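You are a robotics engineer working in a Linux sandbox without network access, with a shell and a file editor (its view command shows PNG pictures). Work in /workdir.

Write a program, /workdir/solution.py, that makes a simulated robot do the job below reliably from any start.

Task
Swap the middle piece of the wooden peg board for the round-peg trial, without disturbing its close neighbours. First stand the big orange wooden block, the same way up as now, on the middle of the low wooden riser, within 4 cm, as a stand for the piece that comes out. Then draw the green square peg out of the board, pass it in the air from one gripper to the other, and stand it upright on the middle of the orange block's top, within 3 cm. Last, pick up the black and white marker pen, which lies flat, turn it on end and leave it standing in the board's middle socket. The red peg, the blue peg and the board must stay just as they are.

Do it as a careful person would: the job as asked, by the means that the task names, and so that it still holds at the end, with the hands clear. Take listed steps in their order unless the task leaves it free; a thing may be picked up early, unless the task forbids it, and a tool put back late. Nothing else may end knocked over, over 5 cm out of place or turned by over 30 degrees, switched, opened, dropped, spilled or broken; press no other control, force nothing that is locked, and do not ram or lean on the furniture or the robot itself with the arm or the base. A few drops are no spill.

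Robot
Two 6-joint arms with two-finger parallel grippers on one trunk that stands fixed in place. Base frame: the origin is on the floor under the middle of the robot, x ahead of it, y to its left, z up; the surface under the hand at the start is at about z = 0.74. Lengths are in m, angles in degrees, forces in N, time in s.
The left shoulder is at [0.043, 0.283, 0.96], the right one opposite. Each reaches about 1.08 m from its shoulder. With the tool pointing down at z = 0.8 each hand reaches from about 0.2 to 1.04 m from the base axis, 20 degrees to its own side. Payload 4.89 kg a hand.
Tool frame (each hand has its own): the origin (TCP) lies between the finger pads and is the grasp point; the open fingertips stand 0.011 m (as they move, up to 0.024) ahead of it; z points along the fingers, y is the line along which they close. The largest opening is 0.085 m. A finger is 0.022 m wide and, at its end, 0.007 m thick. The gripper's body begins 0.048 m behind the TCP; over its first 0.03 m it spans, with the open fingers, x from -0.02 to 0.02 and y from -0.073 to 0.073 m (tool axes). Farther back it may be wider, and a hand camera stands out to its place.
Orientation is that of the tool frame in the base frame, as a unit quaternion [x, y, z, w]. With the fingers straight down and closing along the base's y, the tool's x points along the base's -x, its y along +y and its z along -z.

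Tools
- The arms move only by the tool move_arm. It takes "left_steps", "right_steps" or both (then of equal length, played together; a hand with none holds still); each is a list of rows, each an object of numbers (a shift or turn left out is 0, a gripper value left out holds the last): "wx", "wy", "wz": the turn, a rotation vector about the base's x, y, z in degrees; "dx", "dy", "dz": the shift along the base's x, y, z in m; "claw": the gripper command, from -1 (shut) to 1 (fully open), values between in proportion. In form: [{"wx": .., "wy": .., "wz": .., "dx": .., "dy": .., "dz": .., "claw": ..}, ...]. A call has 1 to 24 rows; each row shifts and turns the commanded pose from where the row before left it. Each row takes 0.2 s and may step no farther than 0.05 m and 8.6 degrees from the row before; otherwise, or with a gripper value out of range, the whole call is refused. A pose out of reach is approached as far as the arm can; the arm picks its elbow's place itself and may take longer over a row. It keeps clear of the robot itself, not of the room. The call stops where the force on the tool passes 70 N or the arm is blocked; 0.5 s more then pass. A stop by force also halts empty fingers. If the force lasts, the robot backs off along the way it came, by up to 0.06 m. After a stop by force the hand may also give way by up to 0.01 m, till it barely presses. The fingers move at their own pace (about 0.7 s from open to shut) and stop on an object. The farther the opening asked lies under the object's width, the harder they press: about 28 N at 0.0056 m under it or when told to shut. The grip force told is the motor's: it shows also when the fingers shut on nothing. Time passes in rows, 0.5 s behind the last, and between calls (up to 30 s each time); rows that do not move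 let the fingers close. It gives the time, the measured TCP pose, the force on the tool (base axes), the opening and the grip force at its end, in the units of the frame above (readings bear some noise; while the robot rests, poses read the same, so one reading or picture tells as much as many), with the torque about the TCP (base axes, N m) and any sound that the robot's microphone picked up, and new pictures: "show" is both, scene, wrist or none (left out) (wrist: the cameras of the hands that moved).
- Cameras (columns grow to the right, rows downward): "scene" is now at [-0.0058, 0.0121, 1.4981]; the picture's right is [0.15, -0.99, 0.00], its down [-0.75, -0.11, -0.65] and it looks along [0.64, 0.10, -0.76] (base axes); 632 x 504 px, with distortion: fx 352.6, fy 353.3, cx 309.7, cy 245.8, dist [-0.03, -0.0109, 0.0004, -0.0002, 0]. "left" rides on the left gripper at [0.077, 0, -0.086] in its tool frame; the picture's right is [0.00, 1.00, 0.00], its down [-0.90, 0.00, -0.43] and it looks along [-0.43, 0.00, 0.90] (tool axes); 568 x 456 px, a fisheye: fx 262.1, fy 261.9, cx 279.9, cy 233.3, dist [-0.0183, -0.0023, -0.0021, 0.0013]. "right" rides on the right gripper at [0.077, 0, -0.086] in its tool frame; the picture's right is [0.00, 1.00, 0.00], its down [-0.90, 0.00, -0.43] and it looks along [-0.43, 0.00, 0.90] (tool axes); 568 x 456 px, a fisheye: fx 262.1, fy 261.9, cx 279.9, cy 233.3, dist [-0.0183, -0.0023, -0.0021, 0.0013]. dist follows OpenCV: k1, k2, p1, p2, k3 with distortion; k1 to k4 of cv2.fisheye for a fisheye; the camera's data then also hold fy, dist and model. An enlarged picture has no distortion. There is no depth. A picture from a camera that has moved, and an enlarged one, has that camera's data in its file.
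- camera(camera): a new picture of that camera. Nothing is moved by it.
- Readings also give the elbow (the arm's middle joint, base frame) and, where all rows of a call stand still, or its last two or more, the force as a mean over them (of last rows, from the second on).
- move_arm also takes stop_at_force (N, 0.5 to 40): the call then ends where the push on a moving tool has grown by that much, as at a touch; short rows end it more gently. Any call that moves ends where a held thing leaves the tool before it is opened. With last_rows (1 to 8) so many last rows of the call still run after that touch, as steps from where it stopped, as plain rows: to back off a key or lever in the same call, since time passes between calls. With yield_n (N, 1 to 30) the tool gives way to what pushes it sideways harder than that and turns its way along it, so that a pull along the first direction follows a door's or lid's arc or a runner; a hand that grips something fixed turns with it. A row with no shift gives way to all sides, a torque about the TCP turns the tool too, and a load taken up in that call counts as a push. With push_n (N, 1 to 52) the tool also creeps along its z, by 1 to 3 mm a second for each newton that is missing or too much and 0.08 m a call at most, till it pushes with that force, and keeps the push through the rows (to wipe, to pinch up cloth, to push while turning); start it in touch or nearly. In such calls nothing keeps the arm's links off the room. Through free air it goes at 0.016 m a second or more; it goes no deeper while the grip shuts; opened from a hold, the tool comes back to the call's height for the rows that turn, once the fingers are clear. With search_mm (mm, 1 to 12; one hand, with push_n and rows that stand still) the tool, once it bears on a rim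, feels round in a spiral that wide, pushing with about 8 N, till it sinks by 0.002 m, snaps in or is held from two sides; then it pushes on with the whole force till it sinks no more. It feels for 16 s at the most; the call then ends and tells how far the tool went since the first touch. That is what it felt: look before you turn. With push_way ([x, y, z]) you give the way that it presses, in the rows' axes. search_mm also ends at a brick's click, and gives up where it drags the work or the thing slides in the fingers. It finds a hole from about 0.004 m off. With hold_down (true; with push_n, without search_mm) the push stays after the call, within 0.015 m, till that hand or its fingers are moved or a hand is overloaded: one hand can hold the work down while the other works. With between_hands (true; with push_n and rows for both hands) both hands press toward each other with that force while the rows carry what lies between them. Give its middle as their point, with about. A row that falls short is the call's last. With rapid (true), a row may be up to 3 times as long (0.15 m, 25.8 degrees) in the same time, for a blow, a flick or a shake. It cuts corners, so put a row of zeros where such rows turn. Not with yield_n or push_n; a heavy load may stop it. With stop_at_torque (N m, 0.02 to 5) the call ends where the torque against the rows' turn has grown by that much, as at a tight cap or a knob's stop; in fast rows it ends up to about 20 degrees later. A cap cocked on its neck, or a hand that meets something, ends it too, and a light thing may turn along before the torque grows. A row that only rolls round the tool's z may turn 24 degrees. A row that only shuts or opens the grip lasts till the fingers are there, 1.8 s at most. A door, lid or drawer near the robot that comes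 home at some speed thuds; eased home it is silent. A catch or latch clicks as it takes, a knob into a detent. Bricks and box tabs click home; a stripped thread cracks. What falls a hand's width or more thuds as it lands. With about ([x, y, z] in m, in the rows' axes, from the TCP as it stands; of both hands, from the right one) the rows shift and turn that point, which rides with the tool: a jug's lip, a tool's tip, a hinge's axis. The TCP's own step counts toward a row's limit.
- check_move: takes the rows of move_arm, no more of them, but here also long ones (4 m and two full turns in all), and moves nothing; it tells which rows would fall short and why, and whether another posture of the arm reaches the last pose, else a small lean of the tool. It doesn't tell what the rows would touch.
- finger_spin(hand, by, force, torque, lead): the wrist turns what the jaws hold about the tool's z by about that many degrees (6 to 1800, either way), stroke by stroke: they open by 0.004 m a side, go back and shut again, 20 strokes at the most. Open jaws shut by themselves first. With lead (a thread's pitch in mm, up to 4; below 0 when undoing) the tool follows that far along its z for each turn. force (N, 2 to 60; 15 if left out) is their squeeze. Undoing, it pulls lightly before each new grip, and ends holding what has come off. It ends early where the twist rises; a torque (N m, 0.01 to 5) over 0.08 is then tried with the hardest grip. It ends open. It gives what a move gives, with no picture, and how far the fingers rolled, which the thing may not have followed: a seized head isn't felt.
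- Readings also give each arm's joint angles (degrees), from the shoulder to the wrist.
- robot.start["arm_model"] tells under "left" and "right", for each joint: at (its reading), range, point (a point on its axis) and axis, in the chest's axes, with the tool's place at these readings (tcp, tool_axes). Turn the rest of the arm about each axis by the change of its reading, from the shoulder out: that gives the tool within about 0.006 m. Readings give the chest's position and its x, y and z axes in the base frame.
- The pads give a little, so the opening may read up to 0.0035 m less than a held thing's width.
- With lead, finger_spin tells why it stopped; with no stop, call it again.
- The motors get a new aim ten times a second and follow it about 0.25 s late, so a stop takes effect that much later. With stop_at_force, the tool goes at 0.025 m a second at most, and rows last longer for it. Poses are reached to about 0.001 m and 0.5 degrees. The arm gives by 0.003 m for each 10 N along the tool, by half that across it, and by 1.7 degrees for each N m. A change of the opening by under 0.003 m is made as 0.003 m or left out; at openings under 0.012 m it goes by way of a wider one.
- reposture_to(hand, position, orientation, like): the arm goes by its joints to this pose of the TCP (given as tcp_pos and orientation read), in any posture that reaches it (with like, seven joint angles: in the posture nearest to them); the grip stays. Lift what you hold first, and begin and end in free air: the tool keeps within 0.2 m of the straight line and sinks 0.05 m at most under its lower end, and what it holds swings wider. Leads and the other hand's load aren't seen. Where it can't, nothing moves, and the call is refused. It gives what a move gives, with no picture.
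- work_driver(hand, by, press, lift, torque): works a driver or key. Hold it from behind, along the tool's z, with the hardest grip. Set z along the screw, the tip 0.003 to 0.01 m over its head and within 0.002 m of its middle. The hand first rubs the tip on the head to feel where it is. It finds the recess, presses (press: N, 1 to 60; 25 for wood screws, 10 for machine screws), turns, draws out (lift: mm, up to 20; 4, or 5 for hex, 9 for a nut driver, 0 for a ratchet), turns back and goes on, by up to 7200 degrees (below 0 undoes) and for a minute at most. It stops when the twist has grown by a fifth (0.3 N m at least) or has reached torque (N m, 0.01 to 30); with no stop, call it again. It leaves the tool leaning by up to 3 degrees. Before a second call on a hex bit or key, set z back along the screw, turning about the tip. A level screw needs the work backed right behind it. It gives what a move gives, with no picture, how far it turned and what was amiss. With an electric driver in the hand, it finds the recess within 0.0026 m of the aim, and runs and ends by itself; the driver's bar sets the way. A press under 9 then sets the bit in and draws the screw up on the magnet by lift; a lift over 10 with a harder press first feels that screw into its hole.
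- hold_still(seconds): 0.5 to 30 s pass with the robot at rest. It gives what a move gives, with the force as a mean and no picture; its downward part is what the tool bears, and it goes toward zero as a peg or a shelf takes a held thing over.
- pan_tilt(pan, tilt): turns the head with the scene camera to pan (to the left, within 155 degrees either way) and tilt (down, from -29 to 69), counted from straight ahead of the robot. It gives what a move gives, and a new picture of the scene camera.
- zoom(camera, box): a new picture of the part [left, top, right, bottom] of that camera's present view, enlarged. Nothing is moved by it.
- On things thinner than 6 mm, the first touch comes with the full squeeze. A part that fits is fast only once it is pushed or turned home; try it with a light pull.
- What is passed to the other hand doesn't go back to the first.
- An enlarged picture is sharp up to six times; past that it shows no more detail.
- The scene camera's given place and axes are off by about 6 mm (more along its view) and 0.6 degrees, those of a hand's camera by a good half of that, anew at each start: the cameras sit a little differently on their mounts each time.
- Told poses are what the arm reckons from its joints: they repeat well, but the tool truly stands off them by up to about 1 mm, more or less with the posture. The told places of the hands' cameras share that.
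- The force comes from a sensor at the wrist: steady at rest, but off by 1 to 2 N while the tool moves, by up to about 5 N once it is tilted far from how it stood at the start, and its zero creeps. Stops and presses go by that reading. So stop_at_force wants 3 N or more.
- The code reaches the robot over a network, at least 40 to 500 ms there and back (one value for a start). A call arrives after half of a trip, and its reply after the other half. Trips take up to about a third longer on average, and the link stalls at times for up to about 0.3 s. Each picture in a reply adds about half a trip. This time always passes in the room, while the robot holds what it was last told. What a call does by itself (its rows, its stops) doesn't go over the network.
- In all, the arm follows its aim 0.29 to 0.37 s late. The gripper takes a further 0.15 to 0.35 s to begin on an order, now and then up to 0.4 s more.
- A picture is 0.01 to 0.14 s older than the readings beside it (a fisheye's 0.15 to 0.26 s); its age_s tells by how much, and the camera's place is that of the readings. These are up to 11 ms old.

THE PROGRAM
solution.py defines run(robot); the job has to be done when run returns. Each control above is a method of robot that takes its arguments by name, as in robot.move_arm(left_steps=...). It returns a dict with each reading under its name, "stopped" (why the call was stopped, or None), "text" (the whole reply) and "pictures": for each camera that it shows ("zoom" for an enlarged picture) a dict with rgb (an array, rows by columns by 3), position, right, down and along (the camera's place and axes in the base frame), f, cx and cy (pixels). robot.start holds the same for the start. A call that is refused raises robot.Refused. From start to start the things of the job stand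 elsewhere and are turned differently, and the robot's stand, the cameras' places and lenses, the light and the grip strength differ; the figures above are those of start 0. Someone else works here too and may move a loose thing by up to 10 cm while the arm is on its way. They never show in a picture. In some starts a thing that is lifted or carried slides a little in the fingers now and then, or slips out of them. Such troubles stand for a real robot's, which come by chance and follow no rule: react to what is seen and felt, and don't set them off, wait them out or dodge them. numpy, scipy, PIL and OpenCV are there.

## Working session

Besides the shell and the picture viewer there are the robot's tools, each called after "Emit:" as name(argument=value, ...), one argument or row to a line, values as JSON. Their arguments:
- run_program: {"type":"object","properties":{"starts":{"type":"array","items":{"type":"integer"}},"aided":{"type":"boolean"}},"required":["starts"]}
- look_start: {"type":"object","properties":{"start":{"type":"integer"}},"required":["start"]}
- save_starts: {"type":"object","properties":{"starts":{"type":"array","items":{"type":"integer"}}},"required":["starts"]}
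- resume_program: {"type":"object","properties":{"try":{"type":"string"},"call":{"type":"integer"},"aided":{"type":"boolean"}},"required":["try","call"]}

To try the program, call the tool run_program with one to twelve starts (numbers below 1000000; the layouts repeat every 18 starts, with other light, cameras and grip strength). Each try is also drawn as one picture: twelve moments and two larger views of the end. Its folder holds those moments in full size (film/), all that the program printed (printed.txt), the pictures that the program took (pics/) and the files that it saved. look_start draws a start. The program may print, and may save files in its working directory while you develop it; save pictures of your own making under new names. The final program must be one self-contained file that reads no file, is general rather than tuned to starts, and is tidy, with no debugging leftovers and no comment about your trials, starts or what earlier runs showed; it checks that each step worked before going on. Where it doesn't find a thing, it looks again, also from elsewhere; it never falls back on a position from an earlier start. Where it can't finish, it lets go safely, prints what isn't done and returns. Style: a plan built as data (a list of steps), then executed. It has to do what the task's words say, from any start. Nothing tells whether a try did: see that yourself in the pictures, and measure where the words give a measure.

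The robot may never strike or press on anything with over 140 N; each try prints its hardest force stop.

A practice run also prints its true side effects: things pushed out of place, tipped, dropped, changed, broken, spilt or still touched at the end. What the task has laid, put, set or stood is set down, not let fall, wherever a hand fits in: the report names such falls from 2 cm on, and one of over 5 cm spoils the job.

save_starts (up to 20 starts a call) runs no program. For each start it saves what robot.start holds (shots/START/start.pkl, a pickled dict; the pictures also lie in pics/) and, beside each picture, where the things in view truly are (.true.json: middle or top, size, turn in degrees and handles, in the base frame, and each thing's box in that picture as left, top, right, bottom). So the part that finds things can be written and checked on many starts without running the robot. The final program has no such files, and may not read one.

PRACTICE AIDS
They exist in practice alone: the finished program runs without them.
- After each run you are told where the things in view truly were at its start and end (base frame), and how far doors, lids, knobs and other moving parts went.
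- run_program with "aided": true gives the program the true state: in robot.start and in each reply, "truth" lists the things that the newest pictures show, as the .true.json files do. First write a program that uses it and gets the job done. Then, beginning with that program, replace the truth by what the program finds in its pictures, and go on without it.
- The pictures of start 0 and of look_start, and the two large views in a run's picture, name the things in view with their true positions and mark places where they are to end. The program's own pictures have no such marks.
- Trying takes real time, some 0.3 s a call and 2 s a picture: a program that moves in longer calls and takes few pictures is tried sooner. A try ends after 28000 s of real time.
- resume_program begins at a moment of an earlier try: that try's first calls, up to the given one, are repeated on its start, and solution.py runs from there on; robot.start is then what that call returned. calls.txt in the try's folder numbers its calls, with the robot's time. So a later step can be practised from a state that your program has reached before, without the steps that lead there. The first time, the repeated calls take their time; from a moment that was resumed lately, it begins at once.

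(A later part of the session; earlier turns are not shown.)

```bash
cd /workdir && ls -la . parts dev runs shots | head -120 && cat parts/10_geometry.py
```

```text
.:
total 36
drwxr-xr-x  8 agent agent 4096 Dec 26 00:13 .
drwxr-xr-x 22 root  root  4096 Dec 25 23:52 ..
drwxr-xr-x  2 agent agent 4096 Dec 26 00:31 dev
drwxr-xr-x  2 agent agent 4096 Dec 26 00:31 parts
drwxr-xr-x  2 agent agent 4096 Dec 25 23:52 pics
drwxr-xr-x 12 agent agent 4096 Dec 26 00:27 runs
drwxr-xr-x 20 agent agent 4096 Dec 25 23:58 shots
-rw-r--r--  1 agent agent  286 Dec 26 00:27 solution.py
drwxr-xr-x  3 agent agent 4096 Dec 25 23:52 start0

dev:
total 8996
drwxr-xr-x 2 agent agent    4096 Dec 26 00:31 .
drwxr-xr-x 8 agent agent    4096 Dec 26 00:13 ..
-rw-r--r-- 1 agent agent    5708 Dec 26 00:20 aided_steps.py
-rw-r--r-- 1 agent agent    1238 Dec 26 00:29 data.py
-rw-r--r-- 1 agent agent    2085 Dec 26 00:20 fake.py
-rw-r--r-- 1 agent agent    1929 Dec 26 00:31 lib.py
-rw-r--r-- 1 agent agent     796 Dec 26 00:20 logsheet.py
-rw-r--r-- 1 agent agent 2927504 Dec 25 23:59 scenes0.png
-rw-r--r-- 1 agent agent 2902526 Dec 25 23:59 scenes1.png
-rw-r--r-- 1 agent agent 2832978 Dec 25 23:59 scenes2.png
-rw-r--r-- 1 agent agent  486815 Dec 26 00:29 sheet.png
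-rw-r--r-- 1 agent agent     645 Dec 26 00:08 sheet.py
-rw-r--r-- 1 agent agent     624 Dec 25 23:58 summ.py
-rw-r--r-- 1 agent agent    1895 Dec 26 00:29 t_col.py
-rw-r--r-- 1 agent agent     585 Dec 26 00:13 t_kin.py
-rw-r--r-- 1 agent agent    1070 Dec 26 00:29 t_map.py
-rw-r--r-- 1 agent agent     407 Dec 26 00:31 t_scene.py

parts:
total 64
drwxr-xr-x 2 agent agent  4096 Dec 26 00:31 .
drwxr-xr-x 8 agent agent  4096 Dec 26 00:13 ..
-rw-r--r-- 1 agent agent 14436 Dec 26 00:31 10_geometry.py
-rw-r--r-- 1 agent agent 18838 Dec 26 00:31 20_vision.py
-rw-r--r-- 1 agent agent  7123 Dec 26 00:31 30_motion.py
-rw-r--r-- 1 agent agent  8653 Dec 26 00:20 40_grasps.py

runs:
total 48
drwxr-xr-x 12 agent agent 4096 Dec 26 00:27 .
drwxr-xr-x  8 agent agent 4096 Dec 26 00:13 ..
drwxr-xr-x  4 agent agent 4096 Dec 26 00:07 002_start0
drwxr-xr-x  4 agent agent 4096 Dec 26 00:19 003_start0
drwxr-xr-x  4 agent agent 4096 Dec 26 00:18 003_start8
drwxr-xr-x  4 agent agent 4096 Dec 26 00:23 004_start1
drwxr-xr-x  4 agent agent 4096 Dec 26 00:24 004_start2
drwxr-xr-x  4 agent agent 4096 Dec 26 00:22 004_start3
drwxr-xr-x  4 agent agent 4096 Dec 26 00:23 004_start4
drwxr-xr-x  4 agent agent 4096 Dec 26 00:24 004_start7
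drwxr-xr-x  4 agent agent 4096 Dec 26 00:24 004_start8
drwxr-xr-x  3 agent agent 4096 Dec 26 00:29 005_start1

shots:
total 80
drwxr-xr-x 20 agent agent 4096 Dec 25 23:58 .
drwxr-xr-x  8 agent agent 4096 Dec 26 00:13 ..
drwxr-xr-x  3 agent agent 4096 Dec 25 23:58 0
drwxr-xr-x  3 agent agent 4096 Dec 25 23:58 1
drwxr-xr-x  3 agent agent 4096 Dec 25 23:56 10
drwxr-xr-x  3 agent agent 4096 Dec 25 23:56 11
drwxr-xr-x  3 agent agent 4096 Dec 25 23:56 12
drwxr-xr-x  3 agent agent 4096 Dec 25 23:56 13
drwxr-xr-x  3 agent agent 4096 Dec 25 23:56 14
drwxr-xr-x  3 agent agent 4096 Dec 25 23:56 15
drwxr-xr-x  3 agent agent 4096 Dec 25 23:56 16
drwxr-xr-x  3 agent agent 4096 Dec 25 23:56 17
drwxr-xr-x  3 agent agent 4096 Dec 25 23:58 2
drwxr-xr-x  3 agent agent 4096 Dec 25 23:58 3
drwxr-xr-x  3 agent agent 4096 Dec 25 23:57 4
drwxr-xr-x  3 agent agent 4096 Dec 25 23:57 5
drwxr-xr-x  3 agent agent 4096 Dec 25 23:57 6
drwxr-xr-x  3 agent agent 4096 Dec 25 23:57 7
drwxr-xr-x  3 agent agent 4096 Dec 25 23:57 8
drwxr-xr-x  3 agent agent 4096 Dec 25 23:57 9
"""Peg-board swap: block onto the riser, green peg hand to hand onto the block, pen into the socket."""
from dataclasses import dataclass, field
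from itertools import product

import cv2
import numpy as np
from scipy.spatial.transform import Rotation

# ---------------------------------------------------------------- the things (sizes in m)

TABLE_Z = 0.74
SIZE = {
    "block": np.array([0.135, 0.055, 0.093]),
    "riser": np.array([0.487, 0.238, 0.073]),
    "board": np.array([0.220, 0.080, 0.042]),   # x runs from the red peg to the blue one
    "peg": np.array([0.030, 0.030, 0.085]),
    "pen": np.array([0.018, 0.018, 0.135]),     # z runs from the butt to the cap
}
PEG_PITCH = 0.07
SOCKET_DEPTH = 0.03
HANDS = ("left", "right")
OTHER = {"left": "right", "right": "left"}
UP = np.array([0.0, 0.0, 1.0])


def size_of(name):
    return SIZE.get(name, SIZE["peg"])


class Trouble(Exception):
    """A step did not work out."""


# ---------------------------------------------------------------- poses as 4 x 4 matrices

def make_pose(rotation=None, position=(0, 0, 0)):
    pose = np.eye(4)
    if rotation is not None:
        pose[:3, :3] = rotation
    pose[:3, 3] = position
    return pose


def shift(x=0.0, y=0.0, z=0.0):
    return make_pose(position=(x, y, z))


def turn(axis, degrees):
    return make_pose(Rotation.from_euler(axis, degrees, degrees=True).as_matrix())


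def twist(six):
    """Pose from three shifts and a rotation vector."""
    return make_pose(Rotation.from_rotvec(six[3:]).as_matrix(), six[:3])


def inverse(pose):
    return np.linalg.inv(pose)


def apply(pose, points):
    return points @ np.swapaxes(pose[..., :3, :3], -1, -2) + pose[..., None, :3, 3]


def unit(vector):
    return vector / np.maximum(np.linalg.norm(vector, axis=-1, keepdims=True), 1e-12)


def gap(a, b):
    """Distance (m) and angle (degrees) between two poses."""
    angle = Rotation.from_matrix(a[:3, :3].T @ b[:3, :3]).magnitude()
    return np.linalg.norm(a[:3, 3] - b[:3, 3]), np.degrees(angle)


def heading(vector):
    return np.degrees(np.arctan2(vector[1], vector[0]))


def lean(pose):
    """Angle of a pose's z axis from the vertical, in degrees."""
    return np.degrees(np.arccos(np.clip(pose[2, 2], -1, 1)))


TOOL_DOWN = np.diag([-1.0, 1.0, -1.0])


def tool_poses(coords):
    """Tool poses from rows of x, y, z, heading, roll, tilt.

    With a tilt above zero the fingers lean toward the heading and the camera is underneath."""
    coords = np.atleast_2d(coords)
    poses = np.tile(np.eye(4), (len(coords), 1, 1))
    angles = coords[:, 3:] * [1, 1, -1]
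    poses[:, :3, :3] = Rotation.from_euler("ZXY", angles, degrees=True).as_matrix() @ TOOL_DOWN
    poses[:, :3, 3] = coords[:, :3]
    return poses


def tool_pose(position, toward=0.0, tilt=0.0):
    return tool_poses([*position, toward, 0.0, tilt])[0]


def tool_coords(pose):
    angles = Rotation.from_matrix(pose[:3, :3] @ TOOL_DOWN).as_euler("ZXY", degrees=True)
    return np.r_[pose[:3, 3], angles * [1, 1, -1]]


def line(*coords):
    """Closely spaced tool poses along straight legs through the given tool coordinates."""
    rows = [coords[0]]
    for a, b in zip(coords, coords[1:]):
        count = max(np.linalg.norm(b[:3] - a[:3]) / 0.012, np.abs(b[3:] - a[3:]).max() / 4, 1)
        rows.extend(np.linspace(a, b, int(np.ceil(count)) + 1)[1:])
    return tool_poses(np.array(rows))


def straight(start, end):
    """The short straight path between two tool poses."""
    a, b = tool_coords(start), tool_coords(end)
    b[3:] = a[3:] + (b[3:] - a[3:] + 180) % 360 - 180
    return line(a, b)


# ---------------------------------------------------------------- arms

def fingertip(opening):
    """How far the fingertips stand ahead of the TCP; they swing on links 57 mm long."""
    return np.sqrt(0.057 ** 2 - (opening / 2 - 0.005) ** 2) - 0.033


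def hand_balls(opening):
    """Balls (x, y, z, radius) in the tool frame that cover the gripper and its camera."""
    tip, half = fingertip(opening), opening / 2
    balls = [(0.083, 0, -0.099, 0.024), (0.055, 0, -0.12, 0.012), (0, 0, -0.112, 0.04), (0, 0, -0.145, 0.04)]
    for side in (-1, 1):
        balls += [(x, side * (half + 0.004), tip - back, 0.004)
                  for x in (-0.007, 0.007) for back in (0.004, 0.018, 0.032)]
        balls += [(0, side * (half + 0.016), tip - 0.05, 0.015), (0, side * (0.03 + 0.55 * half), -0.068, 0.02),
                  (0, side * 0.02, -0.08, 0.022)]
    return np.array(balls)


def box_balls(size):
    """Balls (x, y, z, radius) that line the edges and faces of a box."""
    radius = min(size.min() / 2, 0.012)
    axes = [np.linspace(-s / 2 + radius, s / 2 - radius, int(np.ceil((s - 2 * radius) / 0.04)) + 1) for s in size]
    return np.array([(*point, radius) for point in product(*axes)])


class Arm:
    """Closed-form kinematics and a ball model of one six-joint arm, elbow up."""

    def __init__(self, hand, start):
        model = start["arm_model"][hand]
        points = np.array(model["point"]) + start["chest position"]
        across = np.array(model["axis"][1])

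        def in_plane(a, b):
            return np.linalg.norm(np.cross(points[a] - points[b], across))

        self.side = 1.0 if hand == "left" else -1.0
        self.base = points[0]
        self.upper, self.fore = in_plane(3, 0), in_plane(4, 3)
        self.wrist = abs((points[6] - points[5]) @ model["axis"][5])
        self.offset = abs((points[5] - points[0]) @ across)
        self.tool = abs((np.array(model["tcp"]) - model["point"][5]) @ model["axis"][6])
        self.limits = np.array(model["range"])[[0, 1, 3, 4, 5, 6]]

    def solve(self, poses):
        """Joint angles, and the places of the joints, for an array of tool poses; NaN out of reach."""
        def dot(a, b):
            return (a * b).sum(-1)

        along = poses[:, :3, 2]
        centre = poses[:, :3, 3] - self.tool * along
        arm = centre - self.base
        with np.errstate(invalid="ignore"):
            q1 = np.arctan2(-self.side * arm[:, 1], arm[:, 0]) - np.arcsin(self.offset / np.hypot(*arm[:, :2].T))
            ahead = np.stack([np.cos(q1), -self.side * np.sin(q1), 0 * q1], 1)
            inward = np.stack([-np.sin(q1), -self.side * np.cos(q1), 0 * q1], 1)
            q5 = np.arccos(np.clip(dot(along, inward), -1, 1))
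            pitch = np.arctan2(-dot(along, ahead), -along[:, 2])
            link = np.cos(pitch)[:, None] * ahead - np.sin(pitch)[:, None] * UP
            wrist = centre - self.wrist * link
            x, z = dot(wrist - self.base, ahead), wrist[:, 2] - self.base[2]
            q3 = np.arccos((x * x + z * z - self.upper ** 2 - self.fore ** 2) / (2 * self.upper * self.fore))
        q2 = np.arctan2(x, z) - np.arctan2(self.fore * np.sin(q3), self.upper + self.fore * np.cos(q3))
        q4 = (q2 + q3 - pitch + 1.33) % (2 * np.pi) - 1.33
        tool_x = poses[:, :3, 0]
        q6 = -self.side * np.arctan2(dot(np.cross(-link, tool_x), along), dot(-link, tool_x))
        elbow = self.base + self.upper * (np.sin(q2)[:, None] * ahead + np.cos(q2)[:, None] * UP)
        places = dict(inward=inward, elbow=elbow, wrist=wrist, link=link, centre=centre, along=along)
        return np.degrees(np.stack([q1, q2, q3, q4, q5, q6], 1)), places

    def slack(self, angles):
        """Degrees left to the nearest joint limit, stretched elbow or straight wrist; below 0 if none."""
        room = np.minimum(angles - self.limits[:, 0], self.limits[:, 1] - angles).min(1)
        room = np.minimum.reduce([room, angles[:, 2] - 10, angles[:, 4] - 12, 165 - angles[:, 4]])
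        return np.nan_to_num(room, nan=-90.0)

    def link_balls(self, places):
        """Balls over the shoulder with the upper arm, over the forearm, and over the wrist."""
        def rod(a, b, radius, count):
            share = np.linspace(0, 1, count)[None, :, None]
            points = a[:, None] * (1 - share) + b[:, None] * share
            return np.concatenate([points, np.full((*points.shape[:2], 1), radius)], 2)

        inward, elbow, wrist, centre = (places[k] for k in ("inward", "elbow", "wrist", "centre"))
        base = np.broadcast_to(self.base, elbow.shape)
        fore_end = wrist - (self.offset - 0.007) * inward
        upper = np.concatenate([rod(base - 0.14 * UP, base + 0.01 * UP, 0.068, 3),
                                rod(base + 0.14 * inward, elbow + 0.14 * inward, 0.066, 7)], 1)
        fore = np.concatenate([rod(elbow, elbow + 0.05 * inward, 0.062, 2), rod(elbow, fore_end, 0.046, 8)], 1)
        wrists = np.concatenate([rod(fore_end + 0.06 * inward, wrist - 0.02 * places["link"], 0.048, 2),
                                 rod(centre - 0.02 * places["along"], centre + 0.06 * places["along"], 0.046, 3)], 1)
        return upper, fore, wrists


def placed(poses, balls):
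    """Balls of the tool frame at each of the tool poses."""
    points = apply(poses, balls[:, :3])
    return np.concatenate([points, np.broadcast_to(balls[:, 3:], (*points.shape[:2], 1))], 2)


def ball_gap(a, b):
    """Smallest gap between two sets of balls, for each pose."""
    apart = np.linalg.norm(a[:, :, None, :3] - b[:, None, :, :3], axis=3)
    return (apart - a[:, :, None, 3] - b[:, None, :, 3]).min((1, 2))


def box_gap(balls, pose, size):
    outside = np.maximum(np.abs(apply(inverse(pose), balls[..., :3])) - size / 2, 0)
    return (np.linalg.norm(outside, axis=-1) - balls[..., 3]).min(1)


HEAD_POST = np.array([[(-0.05, 0, z, 0.07) for z in np.arange(0.8, 1.6, 0.08)]])
BASE_PLATE = (shift(0.02, 0, 0.76), np.array([0.31, 1.16, 0.08]))
LINK_MARGIN = 0.02


@dataclass
class Space:
    """What one arm has to keep clear of, and what it carries."""
    arm: Arm
    opening: float
    boxes: list                 # (pose, size) of the things that stand about
    other_arm: np.ndarray       # balls, or None when that arm will make way
    load: np.ndarray = None     # balls of the held thing in the tool frame
    fragile: list = field(default_factory=list)   # boxes that no load should pass over

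    def tool_balls(self):
        balls = hand_balls(self.opening)
        return balls if self.load is None else np.vstack([balls, self.load])

    def judge(self, poses):
        """Joint angles, joint slack (degrees) and clearance (m) at each pose."""
        angles, places = self.arm.solve(poses)
        upper, fore, wrists = self.arm.link_balls(places)
        tool = placed(poses, self.tool_balls())
        links = np.concatenate([fore, wrists], 1) + [0, 0, 0, LINK_MARGIN]
        moving = np.concatenate([tool, links], 1)
        gaps = [(links[..., 2] - links[..., 3]).min(1) - TABLE_Z - 0.02,
                ball_gap(np.concatenate([tool, wrists], 1), upper) - 0.01, ball_gap(tool, fore),
                ball_gap(np.concatenate([moving, upper], 1), HEAD_POST)]
        gaps += [box_gap(moving, pose, size) for pose, size in [*self.boxes, BASE_PLATE]]
        if self.other_arm is not None:
            gaps.append(ball_gap(np.concatenate([moving, upper], 1), self.other_arm) - 0.01)
        return angles, self.arm.slack(angles), np.nan_to_num(np.min(gaps, 0), nan=-1.0)

    def quality(self, poses, margin=0.006):
        """The least joint slack along a path, or None if the arm cannot follow it."""
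        angles = self.arm.solve(poses)[0]
        if self.arm.slack(angles).min() < 0 or (len(poses) > 1 and np.abs(np.diff(angles, axis=0)).max() > 25):
            return None
        _, slack, clear = self.judge(poses)
        return slack.min() if clear.min() >= margin else None

    def over(self, balls, pose, size, margin):
        """Which balls are within the margin of a box, seen from above."""
        flat = balls[..., :3].copy()
        flat[..., 2] = pose[2, 3]
        outside = np.maximum(np.abs(apply(inverse(pose), flat)) - size / 2, 0)
        return np.linalg.norm(outside, axis=-1) < balls[..., 3] + margin

    def lifted(self, path, margin):
        """The path raised just as far as the tool needs to pass over the table and what is on it."""
        balls = placed(path, self.tool_balls())
        ground = np.full(balls.shape[:2], TABLE_Z)
        for pose, size in self.boxes:
            top = pose[2, 3] + np.abs(pose[2, :3]) @ size / 2
            ground = np.where(self.over(balls, pose, size, margin), np.maximum(ground, top), ground)
        need = (ground + margin + balls[..., 3] - balls[..., 2]).max(1).clip(0)
        steps = np.abs(np.subtract.outer(np.arange(len(path)), np.arange(len(path))))
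        raised = path.copy()
        raised[:, 2, 3] += (need[None] - 0.012 * np.maximum(steps - 1, 0)).max(1)
        return np.concatenate([straight(path[0], raised[0]), raised, straight(raised[-1], path[-1])])

    def passes_over_fragile(self, path):
        if self.load is None:
            return False
        balls = placed(path, self.load)
        return any(self.over(balls, pose, size, 0.035).any(1)[len(path) // 8:].any() for pose, size in self.fragile)

    def route(self, start, goal, margin=0.025):
        """A path between two tool poses: straight if that is free, else by the shortest free detour."""
        a, b = tool_coords(start), tool_coords(goal)
        roll = self.arm.solve(np.array([start, goal]))[0]
        if np.isnan(roll[1]).any():
            return None
        swing = self.arm.side * np.nan_to_num((roll[1, 5] - roll[0, 5]) - (roll[1, 0] - roll[0, 0]))
        b[3] += 360 * np.round((a[3] + swing - b[3]) / 360)
        detours = [(0.0, [])]
        for x, y, rise, share in product(np.arange(0.3, 0.85, 0.09), np.arange(-0.45, 0.7, 0.09), (0, 0.15), (0.5, 0, 1)):
            via = a + share * (b - a)
            via[:3] = x, y, min(a[2], b[2]) + rise
            legs = np.linalg.norm(via[:3] - a[:3]) + np.linalg.norm(b[:3] - via[:3])
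            detours.append((legs + 2 * rise + 0.3 * abs(share - 0.5), [via]))
        detours.sort(key=lambda detour: detour[0])
        ends = self.judge(np.array([start, goal]))[2].min()
        for careful in (True, False):
            for _, vias in detours[:400]:
                path = line(a, *vias, b)
                if careful and self.passes_over_fragile(path):
                    continue
                path = self.lifted(path, margin)
                if self.quality(path[1:], min(ends - 0.002, 0.012)) is not None:
                    return path
            if self.load is None or not self.fragile:
                break
        return None
```

```bash
cd /workdir && cat parts/20_vision.py
```

```text
# ---------------------------------------------------------------- pictures

def ramp(values, low, high):
    return np.clip((values - low) / (high - low), 0, 1)


# How much a pixel looks like a colour, from log(red / green), log(green / blue) and log brightness,
# each taken relative to the wood of the table.
COLOURS = {
    "red": lambda a, b, v: ramp(a - b, 0.45, 0.8) * ramp(a, 0.1, 0.35),
    "green": lambda a, b, v: ramp(-a, 0.32, 0.55) * ramp(b - a, 0.0, 0.3),
    "blue": lambda a, b, v: ramp(-b, 0.58, 0.8) * ramp(-a, 0.2, 0.35),
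    "orange": lambda a, b, v: ramp(a, -0.01, 0.12) * ramp(b - a, -0.45, -0.2),
    "pale": lambda a, b, v: ramp(-a - b, 0.15, 0.35) * ramp(a + b, -0.68, -0.55) * ramp(v, -0.3, 0.0),
    "white": lambda a, b, v: ramp(-a - b, 0.1, 0.5) * ramp(v, -0.55, -0.1) * ramp(-np.abs(a + 0.2), -0.35, -0.2),
    "black": lambda a, b, v: ramp(-v, 0.25, 0.7) * ramp(-a - b, -0.1, 0.25) * ramp(-np.abs(a + 0.15), -0.45, -0.3),
}


@dataclass
class Camera:
    """What has been learnt about one camera: how it sits on its mount, and the table's tone in it."""
    name: str
    mount: np.ndarray = field(default_factory=lambda: np.eye(4))
    wood: np.ndarray = None

    def doubt(self):
        """The likely error of the told place (m) and axes (rad)."""
        return np.repeat([0.006, 0.011] if self.name == "scene" else [0.0035, 0.006], 3)


class View:
    """One picture, with the geometry of its camera."""

    def __init__(self, picture, camera):
        self.camera, self.lens = camera, picture
        self.told = make_pose(np.c_[picture["right"], picture["down"], picture["along"]], picture["position"])
        self.rgb = cv2.GaussianBlur(picture["rgb"].astype(np.float32), (0, 0), 0.7)
        logs = np.log(self.rgb + 8)
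        tones = np.dstack([logs[..., 0] - logs[..., 1], logs[..., 1] - logs[..., 2], logs.mean(2)])
        woody = (np.abs(tones[..., 0] - 0.3) < 0.2) & (np.abs(tones[..., 1] - 0.55) < 0.25) & (tones[..., 2] > 3.8)
        wood = np.median(tones[woody], 0) if woody.any() else np.array([0.27, 0.5, 4.8])
        if camera.wood is None:
            camera.wood = wood
        self.tones = tones - np.r_[camera.wood[:2], wood[2]].astype(np.float32)
        self.maps = {}

    def pose(self):
        return self.told @ self.camera.mount

    def pixels(self, points):
        """Pixels of points given in the camera's frame, and whether they fall inside the picture."""
        lens = self.lens
        radius = np.maximum(np.hypot(points[..., 0], points[..., 1]), 1e-9)
        if lens.get("model") == "fisheye":
            angle = np.arctan2(radius, points[..., 2])
            spread = angle * np.polyval([*lens["dist"][::-1], 1], angle * angle)
            seen = angle < 1.05
        else:
            slope = radius / np.maximum(points[..., 2], 1e-6)
            seen = slope < 1.4
            slope = np.minimum(slope, 1.4)
            spread = slope * np.polyval([*lens.get("dist", (0, 0))[1::-1], 1], slope * slope)
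        pixels = points[..., :2] * (spread / radius)[..., None] * [lens["f"], lens.get("fy", lens["f"])]
        pixels += [lens["cx"], lens["cy"]]
        height, width = self.rgb.shape[:2]
        return pixels, seen & (pixels > 1).all(-1) & (pixels < [width - 2, height - 2]).all(-1)

    def likeness(self, colour):
        if colour not in self.maps:
            self.maps[colour] = COLOURS[colour](*np.moveaxis(self.tones, 2, 0)).astype(np.float32)
        return self.maps[colour]

    def colour_at(self, colour, points):
        """Likeness to a colour at points of the camera's frame, and whether they are in the picture."""
        pixels, seen = self.pixels(points)
        index = np.where(seen[..., None], np.rint(pixels), 0).astype(int)
        return self.likeness(colour)[index[..., 1], index[..., 0]] * seen, seen


def sample(image, pixels):
    """Interpolated image values at an array of pixels."""
    flat = pixels.reshape(len(pixels), -1, 2).astype(np.float32)
    values = cv2.remap(image, flat, None, cv2.INTER_LINEAR, borderMode=cv2.BORDER_REPLICATE)
    return values.reshape(*pixels.shape[:-1], *image.shape[2:])


# ---------------------------------------------------------------- how the things look

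class BoxShape:
    """A box with rounded edges; the faces named by their normals have its colour."""

    def __init__(self, colour, size, centre=(0, 0, 0), rounding=0.0, faces="x+ x- y+ y- z+ z-", footless=False):
        self.colour, self.rounding = colour, rounding
        half, rows = np.asarray(size) / 2 - rounding, []
        for (first, second, along), one, two in product(((0, 1, 2), (0, 2, 1), (1, 2, 0)), (-1, 1), (-1, 1)):
            painted = ["xyz"[axis] + "-+"[sign > 0] in faces for axis, sign in ((first, one), (second, two))]
            if not any(painted) or (footless and second == 2 and two < 0):
                continue
            count = int(np.clip(half[along] / half.max() * 12, 4, 12))
            for share in np.linspace(-1, 1, 2 * count + 1)[1::2] * 0.92:
                tangent, normal1, normal2 = np.eye(3)[[along, first, second]] * [[1], [one], [two]]
                rows.append((centre + half * (normal1 + normal2 + share * tangent), tangent, normal1, normal2, painted))
        self.points, self.tangents, self.normals1, self.normals2, self.painted = map(np.array, zip(*rows))

    def outline(self, eyes):
        """Points on the edges, their outward directions, and which of them bound the colour, for each eye."""
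        rays = self.points - eyes[:, None]
        shows1 = ((rays * self.normals1).sum(2) < 0) & self.painted[:, 0]
        shows2 = ((rays * self.normals2).sum(2) < 0) & self.painted[:, 1]
        outward = unit(np.cross(self.tangents, rays))
        outward *= np.sign((outward * np.where(shows1[..., None], self.normals2, self.normals1)).sum(2))[..., None]
        return self.points + self.rounding * outward, outward, shows1 ^ shows2


class RodShape:
    """A stretch of a round rod along z; an end is 'free', or a 'ring' where the colour changes."""

    def __init__(self, colour, radius, low, high, ends):
        self.colour, self.radius, self.ends = colour, radius, list(zip((low, high), (-1, 1), ends))
        count = max(2, round((high - low) / 0.007))
        self.heights = np.linspace(low, high, 2 * count + 1)[1::2]

    def outline(self, eyes):
        near = unit(eyes * [1, 1, 0])[:, None]
        side = np.cross(UP, near)
        bulge = np.minimum(self.radius / np.linalg.norm(eyes[:, :2], axis=1), 0.9)[:, None, None]
        points, outward = [], []
        for sign in (-1, 1):
            radial = sign * np.sqrt(1 - bulge ** 2) * side + bulge * near
            points.append(self.radius * radial + self.heights[:, None] * UP)
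            outward.append(np.broadcast_to(radial, points[-1].shape))
        angles = np.radians([-40, -14, 14, 40])[:, None]
        for height, sign, kind in self.ends:
            far_rim = (sign * (eyes[:, 2] - height) > 0) & (kind == "free")
            radial = np.where(far_rim, -1, 1)[:, None, None] * np.cos(angles) * near + np.sin(angles) * side
            points.append(self.radius * radial + height * UP)
            across = unit(np.cross(np.cross(UP, radial), points[-1] - eyes[:, None]))
            outward.append(across * np.sign(sign * across[..., 2:]))
        points = np.concatenate(points, 1)
        return points, np.concatenate(outward, 1), np.ones(points.shape[:2], bool)


def peg_in_board(colour, place):
    height = SIZE["peg"][2] - SOCKET_DEPTH
    centre = (place * PEG_PITCH, 0, (SIZE["board"][2] + height) / 2)
    return BoxShape(colour, (*SIZE["peg"][:2], height), centre, 0.0015, footless=True)


@dataclass
class Look:
    """The coloured shapes of a thing, inner points that must show their colour, and the step of a search."""
    shapes: list
    probes: list
    step: float
    symmetry: int       # degrees of turn about z after which it looks the same


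PEG_TOP = SIZE["board"][2] / 2 + SIZE["peg"][2] - SOCKET_DEPTH
LOOKS = {
    "block": Look([BoxShape("orange", SIZE["block"], rounding=0.001, faces="y+ y- z+ z-")],
                  [("orange", (x, y, z)) for x, y, z in ((0, 0, 0.03), (-0.045, -0.018, 0.04), (0.045, 0.018, 0.04),
                                                         (-0.045, 0.018, 0.04), (0.045, -0.018, 0.04))], 0.007, 180),
    "riser": Look([BoxShape("pale", SIZE["riser"], faces="z+")],
                  [("pale", (x, y, SIZE["riser"][2] / 2)) for x, y in product((0, -0.22, 0.22), (0, -0.1, 0.1))],
                  0.014, 180),
    "board": Look([peg_in_board("red", -1), peg_in_board("blue", 1)],
                  [("red", (-PEG_PITCH, 0, PEG_TOP - 0.015)), ("blue", (PEG_PITCH, 0, PEG_TOP - 0.015))], 0.006, 360),
    "green": Look([BoxShape("green", SIZE["peg"], rounding=0.0015)],
                  [("green", (0, 0, z)) for z in (0.0, 0.03, -0.03)], 0.005, 90),
    "pen": Look([RodShape("black", 0.0085, -0.0675, -0.0590, ("free", "ring")),
                 RodShape("white", 0.0085, -0.0590, 0.0185, ("ring", "ring")),
                 RodShape("black", 0.0090, 0.0185, 0.0675, ("ring", "free"))],
                [("white", (0, 0, 0)), ("white", (0, 0, -0.045)), ("black", (0, 0, 0.032)), ("black", (0, 0, 0.056))],
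                0.004, 360),
}


# ---------------------------------------------------------------- fitting a thing to pictures

def outline_score(look, poses, view, reach):
    """For each pose: how well the colours end at the outline, probed this far (m) to both sides of it."""
    to_camera = inverse(view.pose()) @ poses
    eyes = inverse(to_camera)[:, :3, 3]
    reach = np.maximum(reach, 1.3 * np.linalg.norm(eyes, axis=1) / view.lens["f"])[:, None, None]
    total, count = 0, 0
    for shape in look.shapes:
        points, outward, bounds = shape.outline(eyes)
        inside, _ = view.colour_at(shape.colour, apply(to_camera, points - reach * outward))
        outside, seen = view.colour_at(shape.colour, apply(to_camera, points + reach * outward))
        total = total + (inside * (1 - outside) * seen * bounds).sum(1)
        count = count + bounds.sum(1)
    return total / np.maximum(count, 1)


def probe_score(probes, poses, view):
    to_camera = inverse(view.pose()) @ poses
    return np.mean([view.colour_at(colour, to_camera[:, :3] @ [*point, 1])[0] for colour, point in probes], 0)


def nudged(pose, axes, changes):
    """Poses that differ from one by rows of three shifts and a rotation vector, along the given axes."""
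    changes = np.atleast_2d(changes)
    poses = np.tile(pose, (len(changes), 1, 1))
    poses[:, :3, 3] += changes[:, :3] @ axes.T
    poses[:, :3, :3] = Rotation.from_rotvec(changes[:, 3:] @ axes.T).as_matrix() @ pose[:3, :3]
    return poses


def climb(look, pose, views, axes, spread):
    """Random search round a pose, closing in, for the best outline."""
    random = np.random.default_rng(0)
    for scale in (1.0, 0.6, 0.35, 0.2):
        poses = nudged(pose, axes, np.vstack([np.zeros(6), random.normal(size=(220, 6)) * spread * scale]))
        scores = np.mean([outline_score(look, poses, view, look.step * max(scale, 0.4)) for view in views], 0)
        pose = poses[np.argmax(scores)]
    return pose, scores.max()


@dataclass
class Edges:
    """Outline points of a thing, and the edges in one picture that they belong to."""
    view: View
    points: np.ndarray
    pixels: np.ndarray
    normals: np.ndarray
    weights: np.ndarray

    def misses(self, pose, mount=None):
        """Signed distances in pixels from the outline at a pose to the edges."""
        camera = self.view.told @ (self.view.camera.mount if mount is None else mount)
        return ((self.view.pixels(apply(inverse(camera) @ pose, self.points))[0] - self.pixels) * self.normals).sum(1)

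    def grain(self, pose):
        """How many pixels an outline may miss by and still be right."""
        return max(0.7, 0.0004 * self.view.lens["f"] / np.linalg.norm(self.view.told[:3, 3] - pose[:3, 3]))


def find_edges(look, pose, view, reach):
    """Look across the outline, up to the reach (m), for the sharpest step out of each shape's colour."""
    to_camera = inverse(view.pose()) @ pose
    eye = inverse(to_camera)[None, :3, 3]
    span = max(2.5, reach * view.lens["f"] / np.linalg.norm(eye))
    offsets = np.arange(-np.ceil(span) - 3, np.ceil(span) + 3.5, 0.5)
    found = []
    for shape in look.shapes:
        points, outward, bounds = (part[0] for part in shape.outline(eye))
        pixels, seen = view.pixels(apply(to_camera, points))
        normals = unit(view.pixels(apply(to_camera, points + 1e-4 * outward))[0] - pixels)
        keep = bounds & seen
        if not keep.any():
            continue
        points, pixels, normals = points[keep], pixels[keep], normals[keep]
        sideways = normals[:, None, None, ::-1] * [1, -1] * np.array([-1.5, 0, 1.5])[:, None]
        comb = pixels[:, None, None] + offsets[:, None, None] * normals[:, None, None] + sideways
        rgb, like = sample(view.rgb, comb).mean(2), sample(view.likeness(shape.colour), comb).mean(2)
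        change = rgb[:, 7:-5] - rgb[:, 5:-7]
        grey = change.mean(2)
        step = np.sqrt(grey ** 2 + 9 * ((change - grey[..., None]) ** 2).sum(2))
        leaves = np.clip(like[:, :-12] * (1.15 - like[:, 12:]), 0, 1)
        merit = step * leaves * np.exp(-0.5 * (offsets[6:-6] / span) ** 2)
        rows, peak = np.arange(len(points)), merit.argmax(1)
        for _ in range(3):
            around = np.clip(peak[:, None] + [-1, 0, 1], 0, step.shape[1] - 1)
            peak = around[rows, step[rows[:, None], around].argmax(1)]
        before, at, after = step[rows[:, None], np.clip(peak[:, None] + [-1, 0, 1], 0, step.shape[1] - 1)].T
        fine = np.clip(0.5 * (after - before) / np.maximum(2 * at - before - after, 1e-6), -0.5, 0.5)
        distance = offsets[6:-6][peak] + 0.5 * fine
        weights = ramp(at, 1.5, 5) * ramp(leaves[rows, peak], 0.1, 0.4)
        found.append((points, pixels + distance[:, None] * normals, normals, weights))
    if not found:
        return Edges(view, np.zeros((0, 3)), np.zeros((0, 2)), np.zeros((0, 2)), np.zeros(0))
    return Edges(view, *map(np.concatenate, zip(*found)))


def least_misses(misses, size, weights):
    """Robust Gauss-Newton over unknowns that are scaled to be of size one beforehand."""
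    values = np.zeros(size)
    for limit in (6.0, 4.0, 2.5, 1.5, 1.5):
        now = misses(values)
        slopes = np.array([(misses(values + 1e-3 * row) - now) / 1e-3 for row in np.eye(size)])
        trust = weights / (1 + (now / limit) ** 2) ** 2
        values -= np.linalg.solve(slopes * trust @ slopes.T + np.eye(size), slopes @ (trust * now) + values)
    return values


@dataclass
class Fit:
    pose: np.ndarray
    match: float        # the share of the outline that lies on edges
    edges: list


def align(look, pose, views, axes, freedom):
    """Pull the outline onto the edges; freedom tells how far the pose may go along and about the axes."""
    start, now = pose, pose
    for reach in (0.6 * look.step, 0.3 * look.step, 0.2 * look.step):
        edges = [find_edges(look, now, view, reach) for view in views]
        grains = [e.grain(now) for e in edges]

        def misses(values):
            moved = nudged(start, axes, values * freedom)[0]
            return np.concatenate([e.misses(moved) / grain for e, grain in zip(edges, grains)])

        values = least_misses(misses, 6, np.concatenate([e.weights for e in edges]))
        now = nudged(start, axes, values * freedom)[0]
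    whole = sum(shape.outline(inverse(inverse(view.pose()) @ now)[None, :3, 3])[2].sum()
                for shape in look.shapes for view in views)
    on_edge = np.concatenate([e.weights for e in edges]) * (np.abs(misses(values)) < 2)
    return Fit(now, on_edge.sum() / max(whole, 1), edges)


RESTING = np.array([0.02, 0.02, 0.0005, 0.002, 0.002, 0.3])
UNSURE_HEIGHT = np.array([0.02, 0.02, 0.006, 0.01, 0.01, 0.3])
IN_FINGERS = np.array([0.012, 0.001, 0.012, 0.01, 0.2, 0.01])


def search(name, view, seats, freedom=RESTING):
    """The best fit of a thing anywhere on the seats: (posture, height of its middle, places to try)."""
    look, starts = LOOKS[name], []
    yaw_step = np.degrees(2.4 * look.step / max(size_of(name)))
    for posture, height, places in seats:
        poses = np.tile(posture, (len(places), 1, 1))
        poses[:, :3, 3] = np.c_[places, np.full(len(places), height)]
        period = look.symmetry if posture[2, 2] > 0.5 else 360 if name == "pen" else 180
        turns = Rotation.from_euler("z", np.arange(0, period, yaw_step), degrees=True).as_matrix()
        if name != "board":
            poses = poses[probe_score(look.probes[:1], poses, view) > 0.4]
        hopeful = []
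        for rotation in turns:
            poses[:, :3, :3] = rotation @ posture[:3, :3]
            scores = probe_score(look.probes, poses, view)
            order = np.argsort(-scores)[:250]
            hopeful.append((scores[order], poses[order]))
        scores, poses = map(np.concatenate, zip(*hopeful))
        poses = poses[np.argsort(-scores)[:min(3000, (scores > 0.45).sum())]]
        if len(poses):
            starts += list(zip(outline_score(look, poses, view, look.step), poses))
    starts.sort(key=lambda start: -start[0])
    chosen = []
    for _, pose in starts[:300]:
        if len(chosen) < 5 and all(np.abs(pose[:3, 3] - other[:3, 3]).max() > 1.6 * look.step
                                   or np.abs(pose[:3, :3] - other[:3, :3]).max() > 0.4 for other in chosen):
            chosen.append(pose)
    spread = np.r_[look.step, look.step, 0, 0, 0, np.radians(yaw_step)] * 0.8
    fits = []
    for pose in chosen:
        pose, score = climb(look, pose, [view], np.eye(3), spread)
        fit = align(look, pose, [view], np.eye(3), freedom)
        fits.append((fit.match + score, fit))
    return max(fits, key=lambda pair: pair[0])[1] if fits else None


def calibrate(board, edges):
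    """Adjust the board's pose and the mounts of all cameras that saw it, together; returns the pose."""
    cameras = list({e.view.camera.name: e.view.camera for e in edges}.values())
    grains = [e.grain(board) for e in edges]

    def unpack(values):
        mounts = {camera.name: twist(six * camera.doubt()) for camera, six in zip(cameras, values[6:].reshape(-1, 6))}
        return nudged(board, np.eye(3), values[:6] * RESTING)[0], mounts

    def misses(values):
        pose, mounts = unpack(values)
        return np.concatenate([e.misses(pose, mounts[e.view.camera.name]) / grain for e, grain in zip(edges, grains)])

    weights = 0.25 * np.concatenate([e.weights for e in edges])
    pose, mounts = unpack(least_misses(misses, 6 + 6 * len(cameras), weights))
    for camera in cameras:
        camera.mount = mounts[camera.name]
    return pose
```

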